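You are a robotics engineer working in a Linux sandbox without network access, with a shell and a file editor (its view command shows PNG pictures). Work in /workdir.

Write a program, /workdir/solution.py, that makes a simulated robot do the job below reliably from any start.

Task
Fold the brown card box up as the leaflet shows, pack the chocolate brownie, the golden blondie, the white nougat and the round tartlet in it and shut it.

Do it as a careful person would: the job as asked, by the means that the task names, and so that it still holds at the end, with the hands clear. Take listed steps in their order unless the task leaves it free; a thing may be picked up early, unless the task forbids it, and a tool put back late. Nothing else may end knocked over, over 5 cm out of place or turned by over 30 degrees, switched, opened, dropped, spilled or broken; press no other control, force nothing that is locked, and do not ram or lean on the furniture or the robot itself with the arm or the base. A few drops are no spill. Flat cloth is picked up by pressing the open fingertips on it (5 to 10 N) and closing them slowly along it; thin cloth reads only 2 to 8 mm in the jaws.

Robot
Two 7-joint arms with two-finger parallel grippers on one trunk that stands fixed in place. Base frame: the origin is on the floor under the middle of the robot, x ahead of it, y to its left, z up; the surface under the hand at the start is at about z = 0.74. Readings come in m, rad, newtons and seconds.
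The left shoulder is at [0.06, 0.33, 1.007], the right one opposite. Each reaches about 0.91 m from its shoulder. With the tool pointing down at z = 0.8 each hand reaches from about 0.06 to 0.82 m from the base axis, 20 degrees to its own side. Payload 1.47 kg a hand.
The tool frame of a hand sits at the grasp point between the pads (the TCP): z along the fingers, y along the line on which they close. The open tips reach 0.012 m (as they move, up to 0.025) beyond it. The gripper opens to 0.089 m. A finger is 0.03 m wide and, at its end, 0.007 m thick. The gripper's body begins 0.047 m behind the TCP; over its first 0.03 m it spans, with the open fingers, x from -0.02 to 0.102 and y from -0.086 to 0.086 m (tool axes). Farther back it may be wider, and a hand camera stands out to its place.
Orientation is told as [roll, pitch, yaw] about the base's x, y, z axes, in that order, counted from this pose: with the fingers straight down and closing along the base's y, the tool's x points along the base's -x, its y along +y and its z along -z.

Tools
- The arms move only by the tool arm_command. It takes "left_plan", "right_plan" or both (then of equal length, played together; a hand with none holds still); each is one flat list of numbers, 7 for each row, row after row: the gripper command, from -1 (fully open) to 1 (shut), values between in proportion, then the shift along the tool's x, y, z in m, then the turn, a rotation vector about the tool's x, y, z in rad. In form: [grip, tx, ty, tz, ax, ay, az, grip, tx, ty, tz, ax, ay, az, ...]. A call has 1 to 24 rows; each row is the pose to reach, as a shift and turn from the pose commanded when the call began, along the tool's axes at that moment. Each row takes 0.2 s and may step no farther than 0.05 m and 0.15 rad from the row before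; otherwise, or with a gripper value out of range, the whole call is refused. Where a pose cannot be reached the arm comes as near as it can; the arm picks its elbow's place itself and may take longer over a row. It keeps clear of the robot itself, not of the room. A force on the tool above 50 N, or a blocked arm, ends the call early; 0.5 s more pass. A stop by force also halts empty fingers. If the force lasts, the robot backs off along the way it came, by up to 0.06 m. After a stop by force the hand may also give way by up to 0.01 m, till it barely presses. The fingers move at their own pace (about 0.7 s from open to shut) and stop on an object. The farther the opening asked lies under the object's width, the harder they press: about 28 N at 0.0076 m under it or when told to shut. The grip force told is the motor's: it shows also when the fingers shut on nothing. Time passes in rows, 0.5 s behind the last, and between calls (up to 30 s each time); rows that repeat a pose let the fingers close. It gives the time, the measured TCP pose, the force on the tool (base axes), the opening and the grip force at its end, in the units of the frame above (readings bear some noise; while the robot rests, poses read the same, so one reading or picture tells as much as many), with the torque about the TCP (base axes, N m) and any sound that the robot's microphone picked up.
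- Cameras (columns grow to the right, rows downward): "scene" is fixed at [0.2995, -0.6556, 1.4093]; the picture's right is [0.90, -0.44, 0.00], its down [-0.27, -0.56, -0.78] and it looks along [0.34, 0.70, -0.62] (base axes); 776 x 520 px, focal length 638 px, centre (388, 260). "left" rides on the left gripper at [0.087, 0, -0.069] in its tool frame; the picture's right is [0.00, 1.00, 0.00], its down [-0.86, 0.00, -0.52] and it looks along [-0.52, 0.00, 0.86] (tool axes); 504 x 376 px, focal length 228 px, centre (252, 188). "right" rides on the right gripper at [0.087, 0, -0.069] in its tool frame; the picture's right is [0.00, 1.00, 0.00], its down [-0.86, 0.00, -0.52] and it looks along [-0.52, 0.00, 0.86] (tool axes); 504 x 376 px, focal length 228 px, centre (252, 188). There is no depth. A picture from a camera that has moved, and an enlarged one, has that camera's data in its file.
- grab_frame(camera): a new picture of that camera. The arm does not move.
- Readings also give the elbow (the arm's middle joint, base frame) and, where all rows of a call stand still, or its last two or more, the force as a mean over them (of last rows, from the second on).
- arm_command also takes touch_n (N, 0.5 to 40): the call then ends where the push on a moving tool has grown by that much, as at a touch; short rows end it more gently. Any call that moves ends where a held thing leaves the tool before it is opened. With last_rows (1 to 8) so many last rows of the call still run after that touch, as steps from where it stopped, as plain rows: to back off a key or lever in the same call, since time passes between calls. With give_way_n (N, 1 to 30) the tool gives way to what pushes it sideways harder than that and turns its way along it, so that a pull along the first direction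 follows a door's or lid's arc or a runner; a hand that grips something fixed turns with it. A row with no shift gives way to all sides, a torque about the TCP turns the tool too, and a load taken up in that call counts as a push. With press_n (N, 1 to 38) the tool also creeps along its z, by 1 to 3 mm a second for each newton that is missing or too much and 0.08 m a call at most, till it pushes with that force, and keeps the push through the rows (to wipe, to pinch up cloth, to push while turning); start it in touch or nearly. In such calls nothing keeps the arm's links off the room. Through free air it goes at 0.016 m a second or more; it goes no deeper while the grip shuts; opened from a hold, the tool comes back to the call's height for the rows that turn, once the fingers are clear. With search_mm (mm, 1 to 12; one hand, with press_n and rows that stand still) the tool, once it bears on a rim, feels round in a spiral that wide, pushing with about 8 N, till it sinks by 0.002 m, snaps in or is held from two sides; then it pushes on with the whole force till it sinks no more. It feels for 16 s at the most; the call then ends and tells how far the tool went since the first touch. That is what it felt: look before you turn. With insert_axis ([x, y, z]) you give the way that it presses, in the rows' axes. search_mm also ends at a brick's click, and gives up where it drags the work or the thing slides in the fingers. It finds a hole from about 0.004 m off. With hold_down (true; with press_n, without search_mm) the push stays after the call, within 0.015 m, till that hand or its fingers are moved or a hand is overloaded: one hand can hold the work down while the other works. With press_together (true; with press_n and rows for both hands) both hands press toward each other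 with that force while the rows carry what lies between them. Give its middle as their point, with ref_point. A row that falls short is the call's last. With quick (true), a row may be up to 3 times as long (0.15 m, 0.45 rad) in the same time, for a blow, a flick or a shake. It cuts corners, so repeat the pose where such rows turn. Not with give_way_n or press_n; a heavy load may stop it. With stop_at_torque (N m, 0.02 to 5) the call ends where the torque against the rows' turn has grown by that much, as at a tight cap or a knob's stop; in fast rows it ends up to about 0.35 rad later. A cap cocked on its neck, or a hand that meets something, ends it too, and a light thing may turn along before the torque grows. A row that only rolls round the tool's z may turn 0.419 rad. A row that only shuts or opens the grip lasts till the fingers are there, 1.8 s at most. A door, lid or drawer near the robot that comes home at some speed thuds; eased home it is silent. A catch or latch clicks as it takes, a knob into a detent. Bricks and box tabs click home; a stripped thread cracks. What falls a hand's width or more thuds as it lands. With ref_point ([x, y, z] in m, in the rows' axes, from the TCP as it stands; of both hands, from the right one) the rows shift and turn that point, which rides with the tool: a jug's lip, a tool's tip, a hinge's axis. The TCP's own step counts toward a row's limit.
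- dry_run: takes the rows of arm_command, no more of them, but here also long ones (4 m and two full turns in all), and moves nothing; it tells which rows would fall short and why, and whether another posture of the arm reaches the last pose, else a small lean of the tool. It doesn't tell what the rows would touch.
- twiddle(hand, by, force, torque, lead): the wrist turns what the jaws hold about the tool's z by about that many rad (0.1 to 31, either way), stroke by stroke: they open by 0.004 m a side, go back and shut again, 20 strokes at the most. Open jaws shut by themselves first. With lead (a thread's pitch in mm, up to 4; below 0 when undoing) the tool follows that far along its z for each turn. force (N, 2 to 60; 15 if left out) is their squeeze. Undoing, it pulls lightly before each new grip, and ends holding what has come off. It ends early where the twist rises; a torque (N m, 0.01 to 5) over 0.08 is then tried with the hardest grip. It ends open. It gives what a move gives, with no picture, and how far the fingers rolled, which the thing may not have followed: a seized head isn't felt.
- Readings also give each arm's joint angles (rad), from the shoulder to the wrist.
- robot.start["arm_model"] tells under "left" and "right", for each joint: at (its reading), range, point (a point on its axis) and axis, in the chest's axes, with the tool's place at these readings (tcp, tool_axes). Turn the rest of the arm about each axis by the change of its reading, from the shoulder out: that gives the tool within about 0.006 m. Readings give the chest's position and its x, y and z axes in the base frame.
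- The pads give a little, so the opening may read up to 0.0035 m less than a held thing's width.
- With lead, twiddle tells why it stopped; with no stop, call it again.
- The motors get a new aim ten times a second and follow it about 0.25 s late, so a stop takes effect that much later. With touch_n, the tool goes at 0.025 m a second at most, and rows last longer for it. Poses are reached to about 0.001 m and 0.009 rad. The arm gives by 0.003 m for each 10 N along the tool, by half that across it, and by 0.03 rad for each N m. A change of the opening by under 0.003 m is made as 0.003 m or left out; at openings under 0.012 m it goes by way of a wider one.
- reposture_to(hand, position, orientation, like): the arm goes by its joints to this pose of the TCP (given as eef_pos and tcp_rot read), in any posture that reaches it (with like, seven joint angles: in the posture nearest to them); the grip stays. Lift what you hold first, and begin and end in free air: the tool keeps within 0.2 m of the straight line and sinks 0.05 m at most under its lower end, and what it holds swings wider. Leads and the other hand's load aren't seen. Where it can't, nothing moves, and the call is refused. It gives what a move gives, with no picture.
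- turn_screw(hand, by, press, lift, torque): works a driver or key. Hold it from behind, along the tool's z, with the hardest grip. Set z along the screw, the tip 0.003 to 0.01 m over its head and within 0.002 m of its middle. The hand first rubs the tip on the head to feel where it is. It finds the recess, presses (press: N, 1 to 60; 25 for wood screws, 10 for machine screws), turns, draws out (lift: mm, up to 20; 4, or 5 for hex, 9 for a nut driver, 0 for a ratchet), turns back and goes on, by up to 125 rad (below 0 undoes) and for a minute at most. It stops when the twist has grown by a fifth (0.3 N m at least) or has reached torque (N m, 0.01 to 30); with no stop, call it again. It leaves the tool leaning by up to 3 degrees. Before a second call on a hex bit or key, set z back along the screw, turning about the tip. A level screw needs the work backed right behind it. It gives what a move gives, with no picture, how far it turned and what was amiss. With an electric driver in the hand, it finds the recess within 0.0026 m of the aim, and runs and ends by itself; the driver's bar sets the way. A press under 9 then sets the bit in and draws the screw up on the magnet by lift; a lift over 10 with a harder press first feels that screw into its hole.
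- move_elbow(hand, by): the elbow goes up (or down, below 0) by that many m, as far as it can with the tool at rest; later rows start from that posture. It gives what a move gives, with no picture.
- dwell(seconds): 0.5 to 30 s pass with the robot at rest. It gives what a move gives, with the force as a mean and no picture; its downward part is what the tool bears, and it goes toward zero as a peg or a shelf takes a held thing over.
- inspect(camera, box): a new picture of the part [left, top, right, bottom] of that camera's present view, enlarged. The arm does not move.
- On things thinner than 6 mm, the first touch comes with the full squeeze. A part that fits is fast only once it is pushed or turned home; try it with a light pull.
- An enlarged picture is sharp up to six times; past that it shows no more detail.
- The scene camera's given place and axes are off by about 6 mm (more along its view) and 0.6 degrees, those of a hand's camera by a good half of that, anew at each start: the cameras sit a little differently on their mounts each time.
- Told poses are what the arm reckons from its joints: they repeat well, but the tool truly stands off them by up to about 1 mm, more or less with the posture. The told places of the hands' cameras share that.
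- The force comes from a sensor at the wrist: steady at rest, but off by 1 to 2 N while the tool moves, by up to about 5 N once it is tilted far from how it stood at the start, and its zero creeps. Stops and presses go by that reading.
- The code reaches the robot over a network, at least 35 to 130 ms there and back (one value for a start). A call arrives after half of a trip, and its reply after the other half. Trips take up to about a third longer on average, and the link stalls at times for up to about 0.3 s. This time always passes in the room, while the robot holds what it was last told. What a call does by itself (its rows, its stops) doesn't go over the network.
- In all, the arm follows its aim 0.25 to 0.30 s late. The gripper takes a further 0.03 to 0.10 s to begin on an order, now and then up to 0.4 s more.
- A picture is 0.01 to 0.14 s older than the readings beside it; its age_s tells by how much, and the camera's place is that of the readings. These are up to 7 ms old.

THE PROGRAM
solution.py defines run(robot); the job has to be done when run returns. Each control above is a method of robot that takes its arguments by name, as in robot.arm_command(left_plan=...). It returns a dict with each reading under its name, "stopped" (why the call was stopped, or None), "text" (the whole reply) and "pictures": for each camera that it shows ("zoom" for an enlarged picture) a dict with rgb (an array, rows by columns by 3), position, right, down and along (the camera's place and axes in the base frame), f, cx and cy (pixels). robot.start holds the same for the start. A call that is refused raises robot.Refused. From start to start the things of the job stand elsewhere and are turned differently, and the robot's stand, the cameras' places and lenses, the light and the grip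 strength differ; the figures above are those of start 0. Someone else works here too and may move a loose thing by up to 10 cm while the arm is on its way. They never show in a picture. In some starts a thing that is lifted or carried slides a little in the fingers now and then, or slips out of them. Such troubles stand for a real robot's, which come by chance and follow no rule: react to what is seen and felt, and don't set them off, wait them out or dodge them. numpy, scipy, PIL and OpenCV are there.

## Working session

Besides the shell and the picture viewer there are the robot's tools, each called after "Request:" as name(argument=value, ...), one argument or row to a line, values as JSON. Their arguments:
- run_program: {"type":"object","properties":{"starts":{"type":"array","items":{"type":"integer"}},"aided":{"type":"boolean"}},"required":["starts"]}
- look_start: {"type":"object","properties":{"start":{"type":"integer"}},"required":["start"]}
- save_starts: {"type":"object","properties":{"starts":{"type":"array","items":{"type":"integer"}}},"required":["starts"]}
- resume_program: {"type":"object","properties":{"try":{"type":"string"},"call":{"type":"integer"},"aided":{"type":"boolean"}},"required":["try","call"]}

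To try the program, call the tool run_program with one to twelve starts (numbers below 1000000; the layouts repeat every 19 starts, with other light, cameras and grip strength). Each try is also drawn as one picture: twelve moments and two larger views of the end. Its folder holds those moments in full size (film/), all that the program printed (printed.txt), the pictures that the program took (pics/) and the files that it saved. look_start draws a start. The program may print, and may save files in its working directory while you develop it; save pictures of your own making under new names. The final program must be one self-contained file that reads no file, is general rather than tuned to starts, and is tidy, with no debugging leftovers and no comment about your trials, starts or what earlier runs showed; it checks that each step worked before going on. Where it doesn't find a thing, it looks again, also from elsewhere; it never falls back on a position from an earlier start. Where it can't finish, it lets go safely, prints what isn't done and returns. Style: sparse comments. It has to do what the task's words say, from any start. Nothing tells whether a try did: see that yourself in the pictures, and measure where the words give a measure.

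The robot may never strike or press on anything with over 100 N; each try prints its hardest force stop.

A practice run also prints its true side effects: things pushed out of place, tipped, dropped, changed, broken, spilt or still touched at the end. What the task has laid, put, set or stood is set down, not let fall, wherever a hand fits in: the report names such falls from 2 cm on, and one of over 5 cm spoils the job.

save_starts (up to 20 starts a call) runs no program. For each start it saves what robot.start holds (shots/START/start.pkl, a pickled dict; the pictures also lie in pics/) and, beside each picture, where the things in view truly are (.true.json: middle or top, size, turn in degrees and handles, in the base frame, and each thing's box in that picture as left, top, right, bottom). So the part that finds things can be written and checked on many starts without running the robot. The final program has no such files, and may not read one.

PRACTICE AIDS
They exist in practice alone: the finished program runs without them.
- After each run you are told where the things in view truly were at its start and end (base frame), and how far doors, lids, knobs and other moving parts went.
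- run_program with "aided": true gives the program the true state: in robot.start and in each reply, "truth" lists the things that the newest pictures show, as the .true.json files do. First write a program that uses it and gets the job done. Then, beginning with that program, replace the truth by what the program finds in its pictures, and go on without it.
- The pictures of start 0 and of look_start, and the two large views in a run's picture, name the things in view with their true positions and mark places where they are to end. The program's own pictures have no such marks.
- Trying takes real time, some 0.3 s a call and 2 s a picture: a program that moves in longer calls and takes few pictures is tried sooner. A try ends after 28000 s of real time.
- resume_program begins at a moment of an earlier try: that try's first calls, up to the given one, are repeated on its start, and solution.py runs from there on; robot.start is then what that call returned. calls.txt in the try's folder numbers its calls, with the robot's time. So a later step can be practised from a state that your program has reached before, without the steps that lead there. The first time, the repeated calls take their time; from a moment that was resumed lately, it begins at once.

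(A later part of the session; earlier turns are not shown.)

```bash
cd /workdir; cat dev/a6.py dev/a7.py
```

```text
# Back wall, lid wings and tuck flap: the left hand tips the tray up, the right one bends each flap

REST = 45


def lid_axes(back, lid):
    """The lid's crease, the way along the lid and its inward normal."""
    hinge, way, _, normal = unfold({'back': back, 'lid': lid})['lid']
    return hinge, way, normal


def slanted(out, along, slant):
    """Tool axes for a pinch on a flap, the hand's back turned from the flap's way toward `along`."""
    back, camera = out * cos(slant) + along * sin(slant), along * cos(slant) - out * sin(slant)
    return np.column_stack([camera, np.cross(-back, camera), -back])


def on_front(B, w=0.0, off=0.0):
    R = lean_to(-X, 30) @ upright(0)
    return B.pose(vec(-0.03, 0.003 - HALF_Y, 0.018) - R[:, 2] * off, R, w)


def on_wing(B, side, back, fold, w=0.0, off=0.0):
    o, along, inward = lid_axes(back, 0)
    out = side * X * cos(fold) + inward * sin(fold)
    R = slanted(out, along, 45)
    return B.pose(o + side * LID_X * X + along * 0.092 + out * 0.021 - R[:, 2] * off, R, w)


def on_tuck(B, back, fold, w=0.0, off=0.0):
    o, along, inward = lid_axes(back, 0)
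    out = along * cos(fold) + inward * sin(fold)
    R = slanted(out, X, 25)
    return B.pose(o + along * LID + out * 0.016 - R[:, 2] * off, R, w)


class Tray:
    """The tray in the left hand. Its state: x and y of the front wall's foot, yaw, and how far it is tipped forward."""

    def __init__(self, g, B):
        self.g, self.state = g, vec(*B.at(TOE)[:2], B.yaw, 0)

    def frame(self):
        x, y, yaw, tip = self.state
        return pinned(TOE, (x, y, TABLE), yaw, tip)

    def carry(self, goal, right=None, start=(), end=()):
        """Move the tray while the right hand, on a flap, takes its folds from `start` to `end`."""
        a, b = np.r_[self.state, start], np.r_[goal, end]
        ways = {'left': [], 'right': []} if right else {'left': []}
        for t in shares(max(2, math.ceil(np.abs((b - a) / (0.02, 0.02, 5, 5, 5, 5)[:len(a)]).max()))):
            now = a + (b - a) * t
            self.state = now[:4]
            ways['left'].append(on_front(self.frame()))
            if right:
                ways['right'].append(right(self.frame(), *now[4:]))
        if self.g.go(ways) or not 0.005 < self.g.width('left') < 0.014:
            raise Failed('the tray is not held')

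    def pinch(self, at):
        g, F = self.g, self.frame()
        p, R, w = at(F, 0.08, 0.06)
        g.travel(right=(p + Z * 0.03, R, w))
        g.move('right', (p, R, w), at(F, 0.08, 0), step=0.025)
        g.move('right', *[at(F, w, 0) for w in (0.065, 0.05, 0.035, 0.02, 0)], STAY, STAY, STAY)
        if not 0.0015 < g.width('right') < 0.006:
            raise Failed('a flap of the lid is not in the fingers')

    def unpinch(self, at):
        F = self.frame()
        self.g.move('right', at(F, 0.03, 0), STAY, STAY, at(F, 0.03, 0.09))
        self.g.shift('right', Z * 0.06)

    def bend_wing(self, side):
        wing = lambda F, fold: on_wing(F, side, REST, fold)
        self.carry(self.state, wing, [10], [95])
        crease_in(self.g)
        self.carry(self.state, wing, [95], [57])
        self.unpinch(lambda F, w, off: on_wing(F, side, REST, 57, w, off))


def watch(g, B):
    """The right hand stands aside where its camera shows the box."""
    g.travel(right=looking(B.o, 70, 0.28, 48))


def bend_flaps(g, B):
    x, y = max(B.edge + 0.04, min(0.42, B.far - 0.4)), min(-0.15, B.side - 0.1)
    watch(g, B)
    approach(g, B, lambda: dict(left=on_front(B, 0.035, 0.08)))
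    g.move('left', on_front(B, 0.035), step=0.02)
    g.move('left', on_front(B), STAY, STAY, STAY)
    tray, first = Tray(g, B), (min(x + 0.03, max(x, B.far - 0.4)), y, -115)
    tray.carry((*first, 0))
    tray.carry((*first, 45))
    tray.pinch(lambda F, w, off: on_wing(F, 1, -3, 10, w, off))
    back_wall = lambda F, back: on_wing(F, 1, back, 10)
    tray.carry((*first, 0), back_wall, [-3], [90])
    crease_in(g)
    tray.carry((x, y, -100, 30), back_wall, [90], [REST])
    tray.bend_wing(1)
    tray.carry((x, -0.25, -85, 38))
    tray.pinch(lambda F, w, off: on_wing(F, -1, REST, 10, w, off))
    tray.bend_wing(-1)
    last = (x, min(y, -0.18), -95)
    tray.carry((*last, 40))
    tray.pinch(lambda F, w, off: on_tuck(F, REST, 5, w, off))
    tray.carry((*last, 10), on_tuck, [REST, 5], [REST, 75])
    tray.carry((*last, 0), on_tuck, [REST, 75], [42, 120])
    crease_in(g)
    tray.carry((*last, 0), on_tuck, [42, 120], [42, 70])
    tray.unpinch(lambda F, w, off: on_tuck(F, 42, 70, w, off))
    watch(g, tray.frame())
    tray.carry((min(x, max(0.42, B.edge + 0.005)), *last[1:], 0))
    B.put(tray.frame().o, last[2])
    B.folds.update({'back': 42, 'tuck': 70, ('wing', -1): 54, ('wing', 1): 54})
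    g.move('left', on_front(B, 0.03), STAY, STAY, on_front(B, 0.03, 0.09))
    return True


# Packing

PLACES = dict(zip(BAKES, ((0.034, 0.033), (-0.034, 0.033), (0.034, -0.027), (-0.034, -0.027))))
GRASP = lean_to(-Y, 15) @ upright(90)


def grasp_frame(F, name, others):
    """The bake's frame, turned so that the fingers keep clear of its neighbours and the arm reaches it."""
    size, is_round, _ = BAKES[name]
    easy = heading(F.o[:2] - SHOULDER['left']) - 90

    def merit(G):
        room = [norm((G.at((s * (size / 2 + 0.012), 0, 0)) - p)[:2]) for s in (-1, 1) for p in others]
        return min(room + [0.055]) - 0.00005 * abs(G.yaw - easy)

    return max((Frame(F.o, wrap(F.yaw + a, easy, 180)) for a in range(0, 180, 15 if is_round else 90)), key=merit)


def hover_over(g, name):
    w, F, others = BAKES[name][0] + 0.016, find_bake(g, name), []
    for _ in range(6):
        G = grasp_frame(F, name, others)
        g.travel(left=G.pose((0, 0, 0.07), GRASP, OPEN))
        view = g.look('left')
        F, fit = spot_bake(view, name, F.o, 0.12)
        if fit < 0.58:
            F = find_bake(g, name)
            continue
        others = [N.o for N, fit in (spot_bake(view, n, F.o, 0.08) for n in BAKES if n != name) if fit > 0.5 and norm(N.o - F.o) > 0.04]
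        now = grasp_frame(F, name, others)
        if norm(now.o - G.o) < 0.012 and abs(now.yaw - G.yaw) < 20:
            return now, w
    raise Failed(f'the {name} cannot be made out from near by')


def pack_bake(g, B, name):
    h, size, place = 'left', BAKES[name][0], PLACES[name]
    F, w = hover_over(g, name)
    g.move(h, F.pose((0, 0, 0.05), GRASP, w), STAY, F.pose((0, 0, 0.006), GRASP, w), step=0.015)
    for w in size - np.arange(0.004, 0.017, 0.003):
        g.move(h, F.pose((0, 0, 0.006), GRASP, w), STAY, STAY, STAY)
        if g.squeeze(h) > 2.8:
            break
    g.move(h, F.pose((0, 0, 0.02), GRASP, w), F.pose((0, 0, 0.062), GRASP, w), step=0.012)
    if g.squeeze(h) > 1:
        g.travel(left=B.pose((*place, 0.072), GRASP, w))
        locate(g, B)
    if g.squeeze(h) < 1:
        g.move(h, (None, None, OPEN), STAY)
        return False
    R = lean_to(-np.sign(place[0]) * X, 6) @ GRASP
    g.move(h, B.pose((*place, 0.068), R, w), B.pose((*place, 0.035), R, w), step=0.015)
    low = vec(*place, 0.0125)
    g.move(h, B.pose(low, R, w), step=0.005)
    g.move(h, B.pose(low, R, size + 0.005), STAY, STAY)
    g.move(h, B.pose(low - R[:, 2] * 0.075, R, size + 0.005), step=0.015)
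    locate(g, B)
    return True


# Shutting

def astride(B, side, back, lid, w, rise=0.0):
    """A hand over the lid's side edge: its inner fingertip on the lid, the outer one beside the wing."""
    o, along, inward = lid_axes(back, lid)
    touch = o + along * LID - Z * 0.015 if back + lid < 90 else o + along * (LID - 0.02)
    R = lean_to(side * X, 38) @ upright(90 - 10 * side)
    return B.pose(touch - inward * CARD / 2 + vec(side * 0.047, 0.015, rise), R, w, -side * X)


def before_front(B, y, z):
    R = lean_to(-Y, 40) @ upright(90)
    return B.pose(vec(0.02, y, z) - R[:, 0] * HALF_FINGER, R, 0.078)


def raise_lid(g, B):
    approach(g, B, lambda: dict(left=before_front(B, -0.11, 0.12), right=astride(B, 1, 30, 0, 0.08, 0.13)))
    g.go({'left': [before_front(B, -0.095, 0.04), before_front(B, -0.079, 0.04)], 'right': [astride(B, 1, 30, 0, 0.08)]}, step=0.02)
    g.move('right', *[astride(B, 1, 30 + 60 * t, 8 * t, 0.08) for t in np.linspace(0, 1, 10)])
    g.move('right', *[astride(B, 1, 90, a, 0.08) for a in range(12, 45, 4)])
    crease_in(g)
    g.move('right', *[astride(B, 1, 90, a, 0.08) for a in (40, 36)])
    B.folds.update(back=88, lid=36)


def wings_in(g, B):
    raise_lid(g, B)
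    p, R, w = astride(B, -1, 90, 36, 0.08)
    g.move('left', before_front(B, -0.11, 0.06), B.pose((-0.15, -0.14, 0.1), lean_to(-X - Y, 25) @ upright(90), 0.08),
           (p + B.R @ (-0.03, 0.02, 0.04), R, w))
    locate(g, B)
    g.move('left', astride(B, -1, 90, 36, 0.08), step=0.015)

    def both(*steps):
        g.go({h: [(p + g.give(h, B.R @ X * -side * push), R, w)
                  for lid, opening, push in steps for p, R, w in [astride(B, side, 90, lid, opening)]]
              for side, h in HAND_OF.items()})

    both(*[(36, w, push) for w, push in ((0.072, 0), (0.064, 1), (0.058, 2), (0.053, 4), (0.048, 6), (0.048, 6), (0.048, 6))],
         *[(a, 0.048, 6) for a in np.linspace(37, 70, 16)])
    crease_in(g)
    both((70, 0.052, 3), (70, 0.058, 0), (70, 0.064, 0))
    g.go({h: [(g.cmd[h][0] + B.R @ (side * 0.03, 0, 0.1), None, None)] for side, h in HAND_OF.items()}, step=0.02)
    B.folds.update({'back': 90, 'lid': 69, ('wing', -1): 87, ('wing', 1): 87})
    return True


def behind_back(B, gap, z):
    return B.pose((0, HALF_Y + CARD / 2 + HALF_FINGER + gap, z), lean_to(X, 5) @ upright(90), 0.07)


def over_tuck(B, lid, ahead, rise=0.0):
    """The left hand over the lid's front edge: one fingertip on the lid, the other before the tuck."""
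    o, along, _ = lid_axes(90, lid)
    tip = o + along * LID + vec(0, 0.0185 - ahead, rise + CARD / 2 + 0.0185 * along[2] / along[1])
    return B.pose(tip, lean_to(-Y, 40) @ upright(0), 0.026, Y)


def tuck_in(g, B):
    approach(g, B, lambda: dict(right=behind_back(B, 0.02, 0.15), left=over_tuck(B, 70, 0.06, 0.08)))
    g.go({'right': [behind_back(B, 0.02, 0.015), behind_back(B, 0.001, 0.015)], 'left': [over_tuck(B, 70, 0.06, 0.004)]}, step=0.02)
    g.move('left', over_tuck(B, 70, 0.02, 0.004), over_tuck(B, 70, -0.002), STAY, step=0.008)
    g.move('left', *[over_tuck(B, a, -0.002) for a in (73, 76, 78)], step=0.004)
    g.move('left', over_tuck(B, 78, 0.012, 0.002), over_tuck(B, 78, 0.015, 0.05), step=0.008)
    R = lean_to(-Y, 20) @ upright(90)
    on_top = lambda z: B.pose(vec(0, -0.05, z) + R[:, 0] * HALF_FINGER, R, 0.05)
    g.travel(left=on_top(0.11))
    zero = g.force('left')
    g.move('left', on_top(0.052), step=0.006)
    g.bear('left', -9 * Z, zero)
    crease_in(g)
    g.go({'left': [on_top(0.06), on_top(0.2)], 'right': [behind_back(B, 0.02, 0.015), behind_back(B, 0.02, 0.2)]}, step=0.02)
    B.folds.update(lid=89, tuck=91)
    return True


def front_wall(g, B):
    return raise_front(g, B) and roll_front(g, B)


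def lay_out(g, B):
    survey(g, B)
    bring(g, B)
    calibrate(g, B)
    return True


def make_room(g, B):
    locate(g, B)
    return True


def finish(g, B):
    g.travel(left=(vec(0.4, 0.2, 1.05), upright(0), OPEN))
    watch(g, B)
    locate(g, B)
    return True


STEPS = [('laying the blank out', lay_out),
         ('raising the right wall', raise_side, 1),
         ('raising the left wall', raise_side, -1),
         ('folding the left ears in', fold_ears, -1),
         ('folding the right ears in', fold_ears, 1),
         ('locking the front wall', front_wall),
         ('bending the lid up', bend_flaps),
         ('making room', make_room),
         *[(f'packing the {name}', pack_bake, name) for name in BAKES],
         ('guiding the wings in', wings_in),
         ('tucking the lid in', tuck_in),
         ('taking the hands away', finish)]


def run(robot, first=0):
    g, B = Rig(robot), Box()
    for i, (title, step, *args) in list(enumerate(STEPS))[begin(g, B):]:
        try:
            mark(g, B, i, title)
            if not any(step(g, B, *args) for _ in range(3 if step is pack_bake else 1)):
                raise Failed('it does not work')
        except (Failed, robot.Refused) as why:
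            print(f'Not done: {title} ({why}) and what follows it.')
            break
    mark(g, B, 99, 'end')
```

```bash
cd /workdir; cat dev/dbg.py dev/data.py dev/show.py
```

```text
import pickle, inspect, json
np.set_printoptions(precision=4, suppress=True, linewidth=200)
SEEN, ANG, SHOTS, DBG = {}, {}, [], dict(n=0, step=0, B=None)
try: TRACE = open('trace.txt', 'w', buffering=1)
except OSError: TRACE = open('/dev/null', 'w')
NAMES = {'front': 'front wall', 'rim': 'wall top', 'inner': 'inner wall', 'back': 'back wall', 'lid': 'lid', 'tuck': 'lid flap'}
for s_, n_ in ((-1, 'left'), (1, 'right')):
    NAMES.update({('side', s_): n_ + ' side', ('wing', s_): n_ + ' lid wing', ('ear', s_, -1): n_ + ' front ear', ('ear', s_, 1): n_ + ' back ear'})
def truth(r):
    T = {t['name'].replace('brown card box ', ''): t for t in r.get('truth', [])}
    SEEN.update(T); return T
def true_frame(T):
    b = T.get('brown card box')
    if not b: return None
    pts = [((0, 0), b['centre'][:2])] + [(p, T[k]['pivot'][:2]) for k, p in (('front wall', (0, -HALF_Y)), ('back wall', (0, HALF_Y)), ('left side', (-HALF_X, 0)), ('right side', (HALF_X, 0))) if k in T and 'pivot' in T[k]]
    f = lambda x: np.r_[np.concatenate([Frame((*x[:2], 0), x[2]).at((*p, 0))[:2] - q for p, q in pts]), (x[2] - b['yaw']) * 0.001]
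    x = least_squares(f, [*b['centre'][:2], b['yaw']]).x
    return Frame((*x[:2], TABLE), wrap(x[2], -100))
def where():
    st = [f for f in inspect.stack(0) if f.function not in ('where', 'note', 'call', 'go', 'move', 'shift', 'travel', 'look', 'wait', '<lambda>', '<genexpr>', '<listcomp>', 'run', 'look_kept', 'locate_logged') and f.filename.endswith('solution.py')]
    return '<'.join(f'{f.function}:{f.lineno}' for f in st[:2])
def changes(T, every=False):
    out = []
    for k, v in sorted(T.items()):
        if 'now' in v and abs(v['now'] - (0 if every else ANG.get(k, 0))) > 1.5:
            out.append(f"{''.join(w[0] for w in k.split()) if ' ' in k else k}={v['now']:.0f}")
            if not every: ANG[k] = v['now']
        elif not every and (k in BAKES or k == 'brown card box') and 'centre' in v:
            now = np.r_[v['centre'], v['yaw'] * 0.001, v['tilt'] * 0.001]
            if k in ANG and np.abs(now - ANG[k]).max() > 0.0015: out.append(f"{k.split()[-1]}{v['centre']}{v['yaw']:.0f}/{v['tilt']}".replace(' ', ''))
            if k not in ANG or np.abs(now - ANG[k]).max() > 0.0015: ANG[k] = now
    return ' '.join(out)
class Spy:
    def __init__(s, robot): s.r = robot; s.start = robot.start; s.Refused = robot.Refused; truth(robot.start)
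    def __getattr__(s, name):
        def call(**k):
            r = getattr(s.r, name)(**k); DBG['n'] += 1; T = truth(r); DBG['reply'] = r
            if name != 'grab_frame':
                R = DBG['B'].R if DBG['B'] else np.eye(3); t = f"{DBG['n']} {where()} {changes(T)}"
                for h in HANDS:
                    F = np.array(r[h + '_ft_force']) @ R; q = np.array(r[h + '_joint angles'])
                    if np.abs(F).max() > 1.5 or r[h + '_grip_force'] > 0.7: t += f" |{h[0]}{np.round(F).astype(int).tolist()} w{r[h + '_grip_width']*1000:.1f} g{r[h + '_grip_force']:.1f}".replace(', ', ',')
                    if min((q - (-3.05, -2.02, -3.05, -0.05, -3.05, -1.66, -3.05)).min(), ((3.05, 2.06, 3.05, 3.16, 3.05, 3.1, 3.05) - q).min()) < 0.06: t += f" LIM{h[0]}{np.round(q, 1).tolist()}".replace(', ', ',')
                odd = [l[:150] for l in r['text'].split(chr(10)) if any(w in l for w in ('short', 'reach', 'heard'))] + [(r['stopped'] or '')[:90]] * bool(r['stopped'])
                print(t, *(['!!'] + odd) * bool(odd), file=TRACE)
            return r
        return call
_init = Rig.__init__
Rig.__init__ = lambda g, robot: _init(g, Spy(robot))
def look_kept(g, h):
    r = g.robot.grab_frame(camera=h); B = DBG['B']
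    SHOTS.append(dict(tag=f"{DBG['step']} {where()}", hand=h, pic={k: (np.array(v) if k == 'rgb' else v) for k, v in r['pictures'][h].items()}, truth=r.get('truth', []), w=g.width(h), mount=g.mount[h],
                      B=(B.o, B.yaw, dict(B.folds)), seen=dict(SEEN), hands={k: (*g.pose(k), g.width(k)) for k in HANDS}, n=DBG['n']))
    return View(r['pictures'][h], g.mount[h], g.width(h))
Rig.look = look_kept
_locate = locate
def locate_logged(g, B, *a, **k):
    was = Frame(B.o, B.yaw); n = len(SHOTS)
    off = _locate(g, B, *a, **k) if len(dark_lines(B.folds)) else [g.look(h) for h in HANDS] and None
    F = true_frame({t['name'].replace('brown card box ', ''): t for s in SHOTS[n:] for t in s['truth']})
    if F:
        print('   locate', where(), 'off', off and round(off * 1000, 1), 'err', np.round(F.local(B.o)[:2] * 1000, 1), round(B.yaw - F.yaw, 1), file=TRACE)
        if CHEAT(B): B.put(F.o, F.yaw); off = norm(F.o - was.o) + 0.002 * abs(F.yaw - was.yaw)
    return off
locate = locate_logged
CHEAT = lambda B: bool(B.folds)
def mark(g, B, i, title):
    DBG.update(step=i, B=B); b = SEEN.get('brown card box', {})
    print(f"== {i} {title} call {DBG['n']} t={g.last['clock']:.0f}", changes(SEEN, True), b.get('centre'), b.get('yaw'), file=TRACE)
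    state = dict(i=i, n=DBG['n'], clock=g.last['clock'], B=[*B.o, B.yaw], folds=repr(B.folds), room=[B.edge, B.far, B.side], mount={h: list(m) for h, m in g.mount.items()}, w={h: g.cmd[h][2] for h in HANDS})
    print('STATE', json.dumps(state), file=TRACE)
    pickle.dump(SHOTS, open('shots.pkl', 'wb'))
    if i == 99: print('t=%.0f' % g.last['clock'], changes(SEEN, True), *[np.round(B.local(SEEN[n]['centre']) * 1000).astype(int).tolist() for n in BAKES if n in SEEN])
    elif i > LAST: raise Failed('stop here')
def begin(g, B):
    DBG['B'] = B
    if not RESUME: return 0
    S = min(RESUME, key=lambda S: np.abs(np.array(S['key']) - np.r_[g.pose('left')[0], g.pose('right')[0]]).sum() if 'key' in S else abs(S['clock'] - g.last['clock']))
    B.put(S['B'][:3], S['B'][3]); B.folds = eval(S['folds']); B.edge, B.far, B.side = S['room']; g.mount = {h: np.array(m) for h, m in S['mount'].items()}; DBG['n'] = S['n']
    for h in HANDS: g.cmd[h][2] = S['w'][h]
    return S['i']
RESUME, LAST = [], 99
import pickle, glob, json, time, sys, os, re
import numpy as np
np.set_printoptions(precision=2, suppress=True, linewidth=200)
def load(*parts): 
    return ''.join(open(f'/workdir/dev/{p}.py').read() for p in parts)
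def shots(pattern, runs='*'):
    for d in sorted(glob.glob(f'/workdir/runs/{runs}/shots.pkl')):
        for i, s in enumerate(pickle.load(open(d, 'rb'))):
            if re.search(pattern, f"{s['tag']} {s['hand']}"):
                s['T'] = {t['name'].replace('brown card box ', ''): t for t in s['truth']}; s['id'] = d.split('/')[-2].replace('_start', '/') + f':{i}'; s['run'] = d
                yield s
def starts(h):
    for s in range(19):
        r = pickle.load(open(f'/workdir/shots/{s}/start.pkl', 'rb'))
        yield dict(id=f's{s}', pic=r['pictures'][h], T={t['name']: t for t in json.load(open(f'/workdir/shots/{s}/pics/000_{h}.true.json'))['things']})
N = ['chocolate brownie', 'golden blondie', 'white nougat', 'round tartlet']
"""show.py cols scale tag_regex run_dirs..."""
import sys, pickle, re, cv2, numpy as np
n, k, pat = int(sys.argv[1]), float(sys.argv[2]), sys.argv[3]
ims = []
for d in sys.argv[4:]:
    for i, s in enumerate(pickle.load(open(d + '/shots.pkl', 'rb'))):
        if re.search(pat, f"{s['tag']} {s['hand']}"):
            im = cv2.resize(s['pic']['rgb'][..., ::-1], (int(504 * k), int(376 * k)), interpolation=cv2.INTER_AREA if k < 1 else cv2.INTER_CUBIC)
            cv2.putText(im, f"{d.split('start')[-1]}:{i} {s['tag']} {s['hand'][0]}", (4, 14), 0, 0.45, (0, 0, 255), 1); ims.append(im)
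while len(ims) % n: ims.append(ims[0] * 0)
cv2.imwrite('/workdir/view/o.png', np.vstack([np.hstack(ims[i:i + n]) for i in range(0, len(ims), n)]))
```

```bash
cd /workdir; ls runs/048_start16 runs/048_start16/film | head -40; awk '/^== 7/,0' runs/048_start16/trace.txt | grep -v ^STATE | cut -c1-170 | head -190
```

```text
runs/048_start16:
calls.txt
film
film.png
pics
printed.txt
shots.pkl
solution.py
trace.txt

runs/048_start16/film:
00_0s.png
01_23s.png
02_57s.png
03_83s.png
04_110s.png
05_143s.png
06_207s.png
07_263s.png
08_327s.png
09_406s.png
10_558s.png
11_647s.png
== 7 making room call 243 t=465 bw=40 fw=90 iw=104 lbe=94 lfe=90 llw=54 ls=89 lf=70 rbe=95 rfe=90 rlw=54 rs=89 wt=74 [0.483, -0.187, 0.741] -95.0
   locate make_room:1077 off None err [-0.4  0.3] -0.1
== 8 packing the chocolate brownie call 245 t=465 bw=40 fw=90 iw=104 lbe=94 lfe=90 llw=54 ls=89 lf=70 rbe=95 rfe=90 rlw=54 rs=89 wt=74 [0.483, -0.187, 0.741] -95.0
246 overview:475<find_bake:528 
248 hover_over:951<pack_bake:966 
250 pack_bake:967 
251 pack_bake:969  |l[0,0,0] w44.5 g0.9
252 pack_bake:969  |l[0,0,-1] w42.3 g2.3
253 pack_bake:969  |l[0,0,-1] w40.3 g4.4
254 pack_bake:972 brownie[0.522,0.055,0.817]86/1 |l[-1,0,-1] w40.3 g4.6
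255 pack_bake:974 brownie[0.514,-0.223,0.816]85/1 |l[-1,0,-1] w40.3 g3.9
   locate pack_bake:975 off None err [0. 0.] 0.0
258 pack_bake:980 brownie[0.513,-0.223,0.78]85/6 |l[-1,0,-1] w40.3 g4.5
259 pack_bake:982 brownie[0.513,-0.223,0.758]85/6 |l[-1,0,-1] w40.3 g4.4
260 pack_bake:983 brownie[0.512,-0.223,0.753]85/0
261 pack_bake:984 
   locate pack_bake:985 off None err [0. 0.] 0.0
== 9 packing the golden blondie call 263 t=490 bw=40 fw=90 iw=104 lbe=94 lfe=90 llw=54 ls=89 lf=70 rbe=95 rfe=90 rlw=54 rs=89 wt=74 [0.483, -0.187, 0.741] -95.0
264 overview:475<find_bake:528 
266 hover_over:951<pack_bake:966 
268 pack_bake:967 
269 pack_bake:969 blondie[0.536,0.142,0.762]76/0 |l[0,0,-1] w44.5 g1.0
270 pack_bake:969  |l[0,0,-1] w42.3 g2.6
271 pack_bake:969  |l[0,0,-1] w40.0 g4.8
272 pack_bake:972 blondie[0.536,0.142,0.818]76/0 |l[0,-1,-1] w40.0 g4.5
273 pack_bake:974 blondie[0.522,-0.156,0.818]85/0 |l[0,-1,-1] w40.0 g4.2
   locate pack_bake:975 off None err [0. 0.] 0.0
276 pack_bake:980 blondie[0.523,-0.157,0.781]85/6 |l[0,0,0] w40.0 g4.5
277 pack_bake:982 blondie[0.522,-0.157,0.758]85/6 |l[0,0,-1] w40.0 g4.2
278 pack_bake:983 blondie[0.523,-0.156,0.753]86/0
279 pack_bake:984 
   locate pack_bake:985 off None err [0. 0.] 0.0
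== 10 packing the white nougat call 281 t=515 bw=40 fw=90 iw=104 lbe=94 lfe=90 llw=54 ls=89 lf=70 rbe=95 rfe=90 rlw=54 rs=89 wt=74 [0.483, -0.187, 0.741] -95.0
282 overview:475<find_bake:528 
284 hover_over:951<pack_bake:966 
286 pack_bake:967 
287 pack_bake:969 
288 pack_bake:969  |l[0,-1,-1] w42.3 g2.6
289 pack_bake:969  |l[0,-1,-1] w40.3 g4.8
290 pack_bake:972 nougat[0.433,0.067,0.816]79/0 |l[-1,0,-1] w40.3 g4.4
291 pack_bake:974 nougat[0.454,-0.218,0.817]85/0 |l[0,0,-1] w40.3 g4.3
   locate pack_bake:975 off None err [0. 0.] 0.0
294 pack_bake:980 nougat[0.454,-0.218,0.779]85/6 |l[0,0,-1] w40.3 g4.6
295 pack_bake:982 nougat[0.454,-0.218,0.757]85/6 |l[0,0,0] w40.3 g4.4
296 pack_bake:983 nougat[0.454,-0.219,0.753]85/0
297 pack_bake:984 
   locate pack_bake:985 off None err [0. 0.] 0.0
== 11 packing the round tartlet call 299 t=540 bw=40 fw=90 iw=104 lbe=94 lfe=90 llw=54 ls=89 lf=70 rbe=95 rfe=90 rlw=54 rs=89 wt=74 [0.483, -0.187, 0.741] -95.0
300 overview:475<find_bake:528 
302 hover_over:951<pack_bake:966 
304 pack_bake:967 
305 pack_bake:969 tartlet[0.446,0.156,0.762]82/0 |l[-1,-1,-1] w48.4 g1.0
306 pack_bake:969  |l[0,0,-1] w46.5 g1.3
307 pack_bake:969  |l[0,0,-1] w44.0 g3.1
308 pack_bake:972 tartlet[0.446,0.157,0.818]82/0 |l[0,0,-1] w44.0 g3.2
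309 pack_bake:974 tartlet[0.459,-0.151,0.819]106/2 |l[0,0,-1] w44.0 g3.5
   locate pack_bake:975 off None err [0. 0.] 0.0
312 pack_bake:980 tartlet[0.46,-0.151,0.78]106/8 |l[0,0,0] w44.0 g3.2
313 pack_bake:982 tartlet[0.46,-0.151,0.758]106/8 |l[-1,0,-1] w44.0 g2.9
314 pack_bake:983 tartlet[0.46,-0.15,0.753]105/0
315 pack_bake:984 
   locate pack_bake:985 off None err [0. 0.] 0.0
== 12 guiding the wings in call 317 t=564 bw=40 fw=90 iw=104 lbe=94 lfe=90 llw=54 ls=89 lf=70 rbe=95 rfe=90 rlw=54 rs=89 wt=74 [0.483, -0.187, 0.741] -95.0
318 approach:502<raise_lid:1005  |l[-2,0,-1] w77.6 g0.0
   locate approach:503<raise_lid:1005 off None err [0.1 0.1] -0.0
321 raise_lid:1006<wings_in:1015  |l[-2,0,0] w77.6 g0.0
322 raise_lid:1007<wings_in:1015 lid=7 |l[-2,0,0] w77.6 g0.0
323 raise_lid:1008<wings_in:1015 lid=42 |l[-2,-1,-1] w77.6 g0.5
324 crease_in:655<raise_lid:1009  |l[-2,-1,-1] w77.6 g0.0
325 raise_lid:1010<wings_in:1015 lid=34 |l[-2,-1,0] w77.6 g0.1
326 wings_in:1017 bw=91
   locate wings_in:1019 off None err [-0.4  0.3] 0.4
329 wings_in:1020 
330 both:1023<wings_in:1027 box[0.473,-0.186,0.741]-96/0 brownie[0.503,-0.223,0.753]85/0 blondie[0.513,-0.156,0.753]85/0 llw=88 lid=38 rlw=88 tartlet[0.45,-0.149,0.753]10
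331 both:1023<wings_in:1027 box[0.462,-0.185,0.741]-95/0 brownie[0.494,-0.222,0.753]85/0 blondie[0.505,-0.155,0.753]85/0 llw=95 lid=67 rlw=92 tartlet[0.439,-0.149,0.753]1
332 crease_in:655<wings_in:1029  |l[-4,0,0] w48.7 g1.7 |r[4,0,1] w48.7 g1.9
333 both:1023<wings_in:1030 llw=87 rlw=87
334 wings_in:1031 
== 13 tucking the lid in call 334 t=605 bw=91 fw=90 iw=104 lbe=94 lfe=90 llw=87 ls=89 lid=68 lf=70 rbe=95 rfe=90 rlw=87 rs=89 wt=74 [0.462, -0.186, 0.741] -95.0
335 approach:502<tuck_in:1048  |l[-2,0,-1] w25.5 g0.1
   locate approach:503<tuck_in:1048 off None err [-0.5 21.3] -0.2
338 approach:502<tuck_in:1048  |l[-2,0,0] w25.5 g0.0
   locate approach:503<tuck_in:1048 off None err [0. 0.] 0.0
341 tuck_in:1049  |l[-2,0,-1] w25.5 g0.0
342 tuck_in:1050 box[0.465,-0.189,0.741]-95/0 brownie[0.497,-0.225,0.753]86/0 blondie[0.507,-0.158,0.753]86/0 lid=71 lf=100 tartlet[0.441,-0.152,0.753]105/0 nougat[0.439,
343 tuck_in:1051 lid=77 lf=96 |l[-2,-3,2] w28.0 g0.6 |r[1,4,-1] w70.3 g0.1
344 tuck_in:1052 box[0.462,-0.187,0.741]-95/0 brownie[0.495,-0.224,0.753]86/0 blondie[0.505,-0.157,0.753]86/0 tartlet[0.438,-0.151,0.753]105/0 nougat[0.437,-0.22,0.753]86
345 tuck_in:1055  !! left hand out of reach, approached as far as the arm can: row 8 (row 8: the arm would meet the other arm; short by 0.002 m and 0.07 rad)
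346 tuck_in:1057  !! left hand out of reach, approached as far as the arm can: row 2 (row 2: the arm would meet the other arm; short by 0.008 m and 0.087 rad)
347 bear:216<tuck_in:1058 
348 bear:216<tuck_in:1058 
349 bear:216<tuck_in:1058 
350 bear:216<tuck_in:1058  |l[-2,-1,0] w50.4 g0.3
351 bear:216<tuck_in:1058 lid=79 |l[0,-1,2] w50.7 g0.8
352 bear:216<tuck_in:1058 lid=82
353 crease_in:655<tuck_in:1059 
354 tuck_in:1060 box[0.476,-0.188,0.741]-90/0 brownie[0.512,-0.221,0.753]90/0 blondie[0.516,-0.153,0.753]90/0 lid=85 lf=93 tartlet[0.449,-0.153,0.753]110/0 nougat[0.454,-
== 14 taking the hands away call 354 t=641 bw=89 fw=90 iw=104 lbe=94 lfe=90 llw=87 ls=89 lid=85 lf=93 rbe=95 rfe=90 rlw=87 rs=89 wt=74 [0.476, -0.188, 0.741] -90.0
355 finish:1082 
356 watch:892<finish:1083 
   locate finish:1084 off None err [ -1.5 -14.6] -4.9
== 99 end call 358 t=647 bw=89 fw=90 iw=104 lbe=94 lfe=90 llw=87 ls=89 lid=85 lf=93 rbe=95 rfe=90 rlw=87 rs=89 wt=74 [0.476, -0.188, 0.741] -90.0
```

View /workdir/runs/048_start16/film.png

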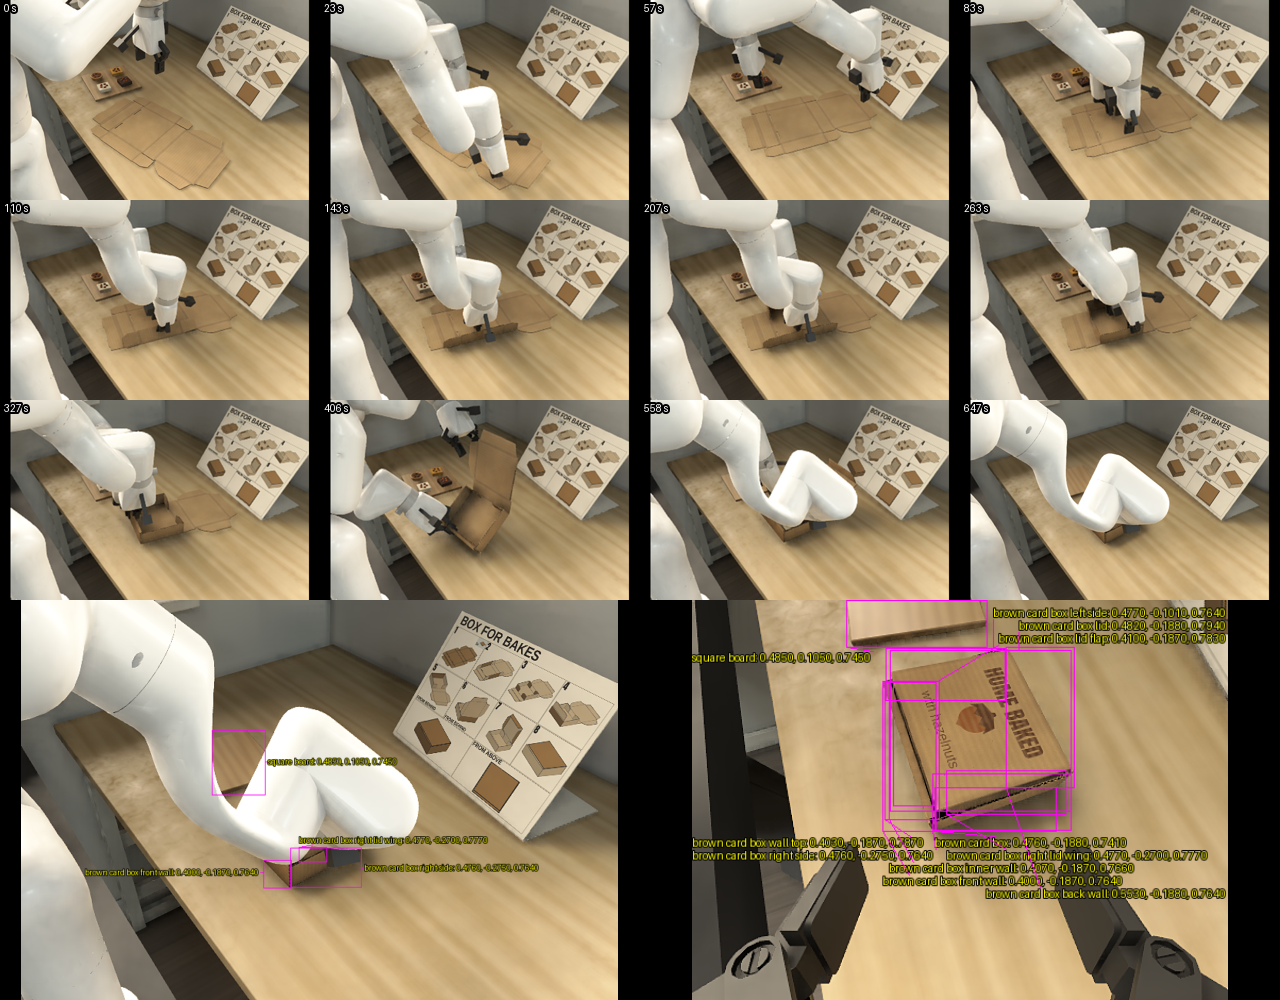

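```bash
cd /workdir; cat dev/s4.py | sed -n 1,200p | grep -n -A32 "def tuck_in"; awk '/^== 12/,0' runs/048_start10/trace.txt | grep -v ^STATE | sed -E 's/(brownie|blondie|tartlet|nougat)\[[^ ]* ?//g' | cut -c1-170
```

```text
56:def tuck_in(g, B):
57-    g.travel(right=behind_back(B, 0.02, 0.15), left=over_tuck(B, 70, 0.06, 0.08))
58-    g.go({'right': [behind_back(B, 0.02, 0.015), behind_back(B, 0.001, 0.015)], 'left': [over_tuck(B, 70, 0.06, 0.004)]}, step=0.02); say(g, 'stop', B)
59-    g.move('left', over_tuck(B, 70, 0.02, 0.004), over_tuck(B, 70, -0.002), STAY, step=0.008); say(g, 'tuck', B)
60-    for a in (73, 76, 78):
61-        g.move('left', over_tuck(B, a, -0.002), step=0.004); say(g, a, B)
62-    snap(g, B, (0, 0, 0.05), 150)
63-    g.move('left', over_tuck(B, 78, 0.012, 0.002), over_tuck(B, 78, 0.015, 0.05), step=0.008); say(g, 'off', B)
64-    R = lean_to(-Y, 20) @ upright(90)
65-    on_top = lambda z: B.pose(vec(0, -0.06, z) - R[:, 0] * 0.015, R, 0.05)
66-    g.travel(left=on_top(0.11))
67-    for z in (0.07, 0.06, 0.052, 0.048, 0.045, 0.042, 0.039):
68-        g.move('left', on_top(z), step=0.006); say(g, z, B)
69-        if g.force('left')[2] > 9: break
70-    crease_in(g)
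71-    g.go({'left': [on_top(0.06), on_top(0.2)], 'right': [behind_back(B, 0.02, 0.015), behind_back(B, 0.02, 0.2)]}, step=0.02); mark(g, 'shut')
72-    g.travel(left=(vec(0.4, 0.25, 1.0), upright(0), 0))
73-    g.travel(right=(vec(0.42, -0.1, 1.05), upright(0), 0))
74-    g.last = g.robot.dwell(seconds=20)
75-    snap(g, B, (0, 0, 0.03), 130); say(g, 'end', B, 'scene')
== 12 guiding the wings in call 318 t=565 bw=39 fw=90 iw=104 lbe=95 lfe=90 llw=54 ls=89 lf=70 rbe=94 rfe=90 rlw=54 rs=89 wt=74 [0.532, -0.187, 0.741] -95.0
319 approach:502<raise_lid:1005 
   locate approach:503<raise_lid:1005 off None err [ 0.1 -0.1] -0.1
322 raise_lid:1006<wings_in:1015 
323 raise_lid:1007<wings_in:1015 lid=7
324 raise_lid:1008<wings_in:1015 lid=41
325 crease_in:655<raise_lid:1009 
326 raise_lid:1010<wings_in:1015 lid=34
327 wings_in:1017 bw=91 box[0.531,-0.187,0.741]-95/0
   locate wings_in:1019 off None err [-0.6  1. ] 0.3
330 wings_in:1020 
331 both:1023<wings_in:1027 box[0.51,-0.188,0.741]-95/0 llw=91 lid=66 rlw=92 |l[-3,1,1] w48.5 g1.6 |r[4,0,0] w48.7 g2.1
332 crease_in:655<wings_in:1029  |l[-3,1,1] w48.5 g1.7 |r[4,0,0] w48.7 g1.5
333 both:1023<wings_in:1030 llw=87 rlw=87
334 wings_in:1031 
== 13 tucking the lid in call 334 t=604 bw=91 fw=90 iw=104 lbe=95 lfe=90 llw=87 ls=89 lid=67 lf=70 rbe=94 rfe=90 rlw=87 rs=89 wt=74 [0.509, -0.187, 0.741] -95.0
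335 approach:502<tuck_in:1048 
   locate approach:503<tuck_in:1048 off None err [-1.5 21.8] -0.1
338 approach:502<tuck_in:1048 
   locate approach:503<tuck_in:1048 off None err [0. 0.] 0.0
341 tuck_in:1049 
342 tuck_in:1050 box[0.514,-0.19,0.741]-95/0 lid=70 lf=94 |l[0,-5,2] w27.6 g0.7 |r[1,4,-1] w70.3 g0.2
343 tuck_in:1051 lid=75 |l[0,-4,5] w27.1 g0.5 |r[1,4,-1] w70.3 g0.3
344 tuck_in:1052 box[0.512,-0.188,0.741]-95/0 lid=72 lf=70 
345 tuck_in:1055  !! left hand out of reach, approached as far as the arm can: row 8 (row 8: the arm would meet the other arm; short by 0.002 m and 0.07 rad)
346 tuck_in:1057  !! left hand out of reach, approached as far as the arm can: row 1 (row 1: the arm would meet the other arm; short by 0.005 m and 0.052 rad)
347 bear:216<tuck_in:1058 
348 bear:216<tuck_in:1058 
349 bear:216<tuck_in:1058  |l[0,-1,2] w49.7 g0.0
350 bear:216<tuck_in:1058 lid=75 |l[1,-2,2] w49.7 g0.6
351 bear:216<tuck_in:1058 lid=77 |l[2,-1,2] w49.9 g1.2
352 bear:216<tuck_in:1058 lid=80 lf=68 |l[1,-1,2] w49.7 g0.7
353 crease_in:655<tuck_in:1059 
354 tuck_in:1060 box[0.524,-0.186,0.741]-91/0 lid=83 lf=53 
== 14 taking the hands away call 354 t=639 bw=91 fw=90 iw=104 lbe=95 lfe=90 llw=87 ls=89 lid=83 lf=53 rbe=94 rfe=90 rlw=87 rs=89 wt=74 [0.524, -0.186, 0.741] -91.0
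355 finish:1082 
356 watch:892<finish:1083 
   locate finish:1084 off None err [  0.9 -14.3] -4.1
== 99 end call 358 t=646 bw=91 fw=90 iw=104 lbe=95 lfe=90 llw=87 ls=89 lid=83 lf=54 rbe=94 rfe=90 rlw=87 rs=89 wt=74 [0.524, -0.186, 0.741] -91.0
```

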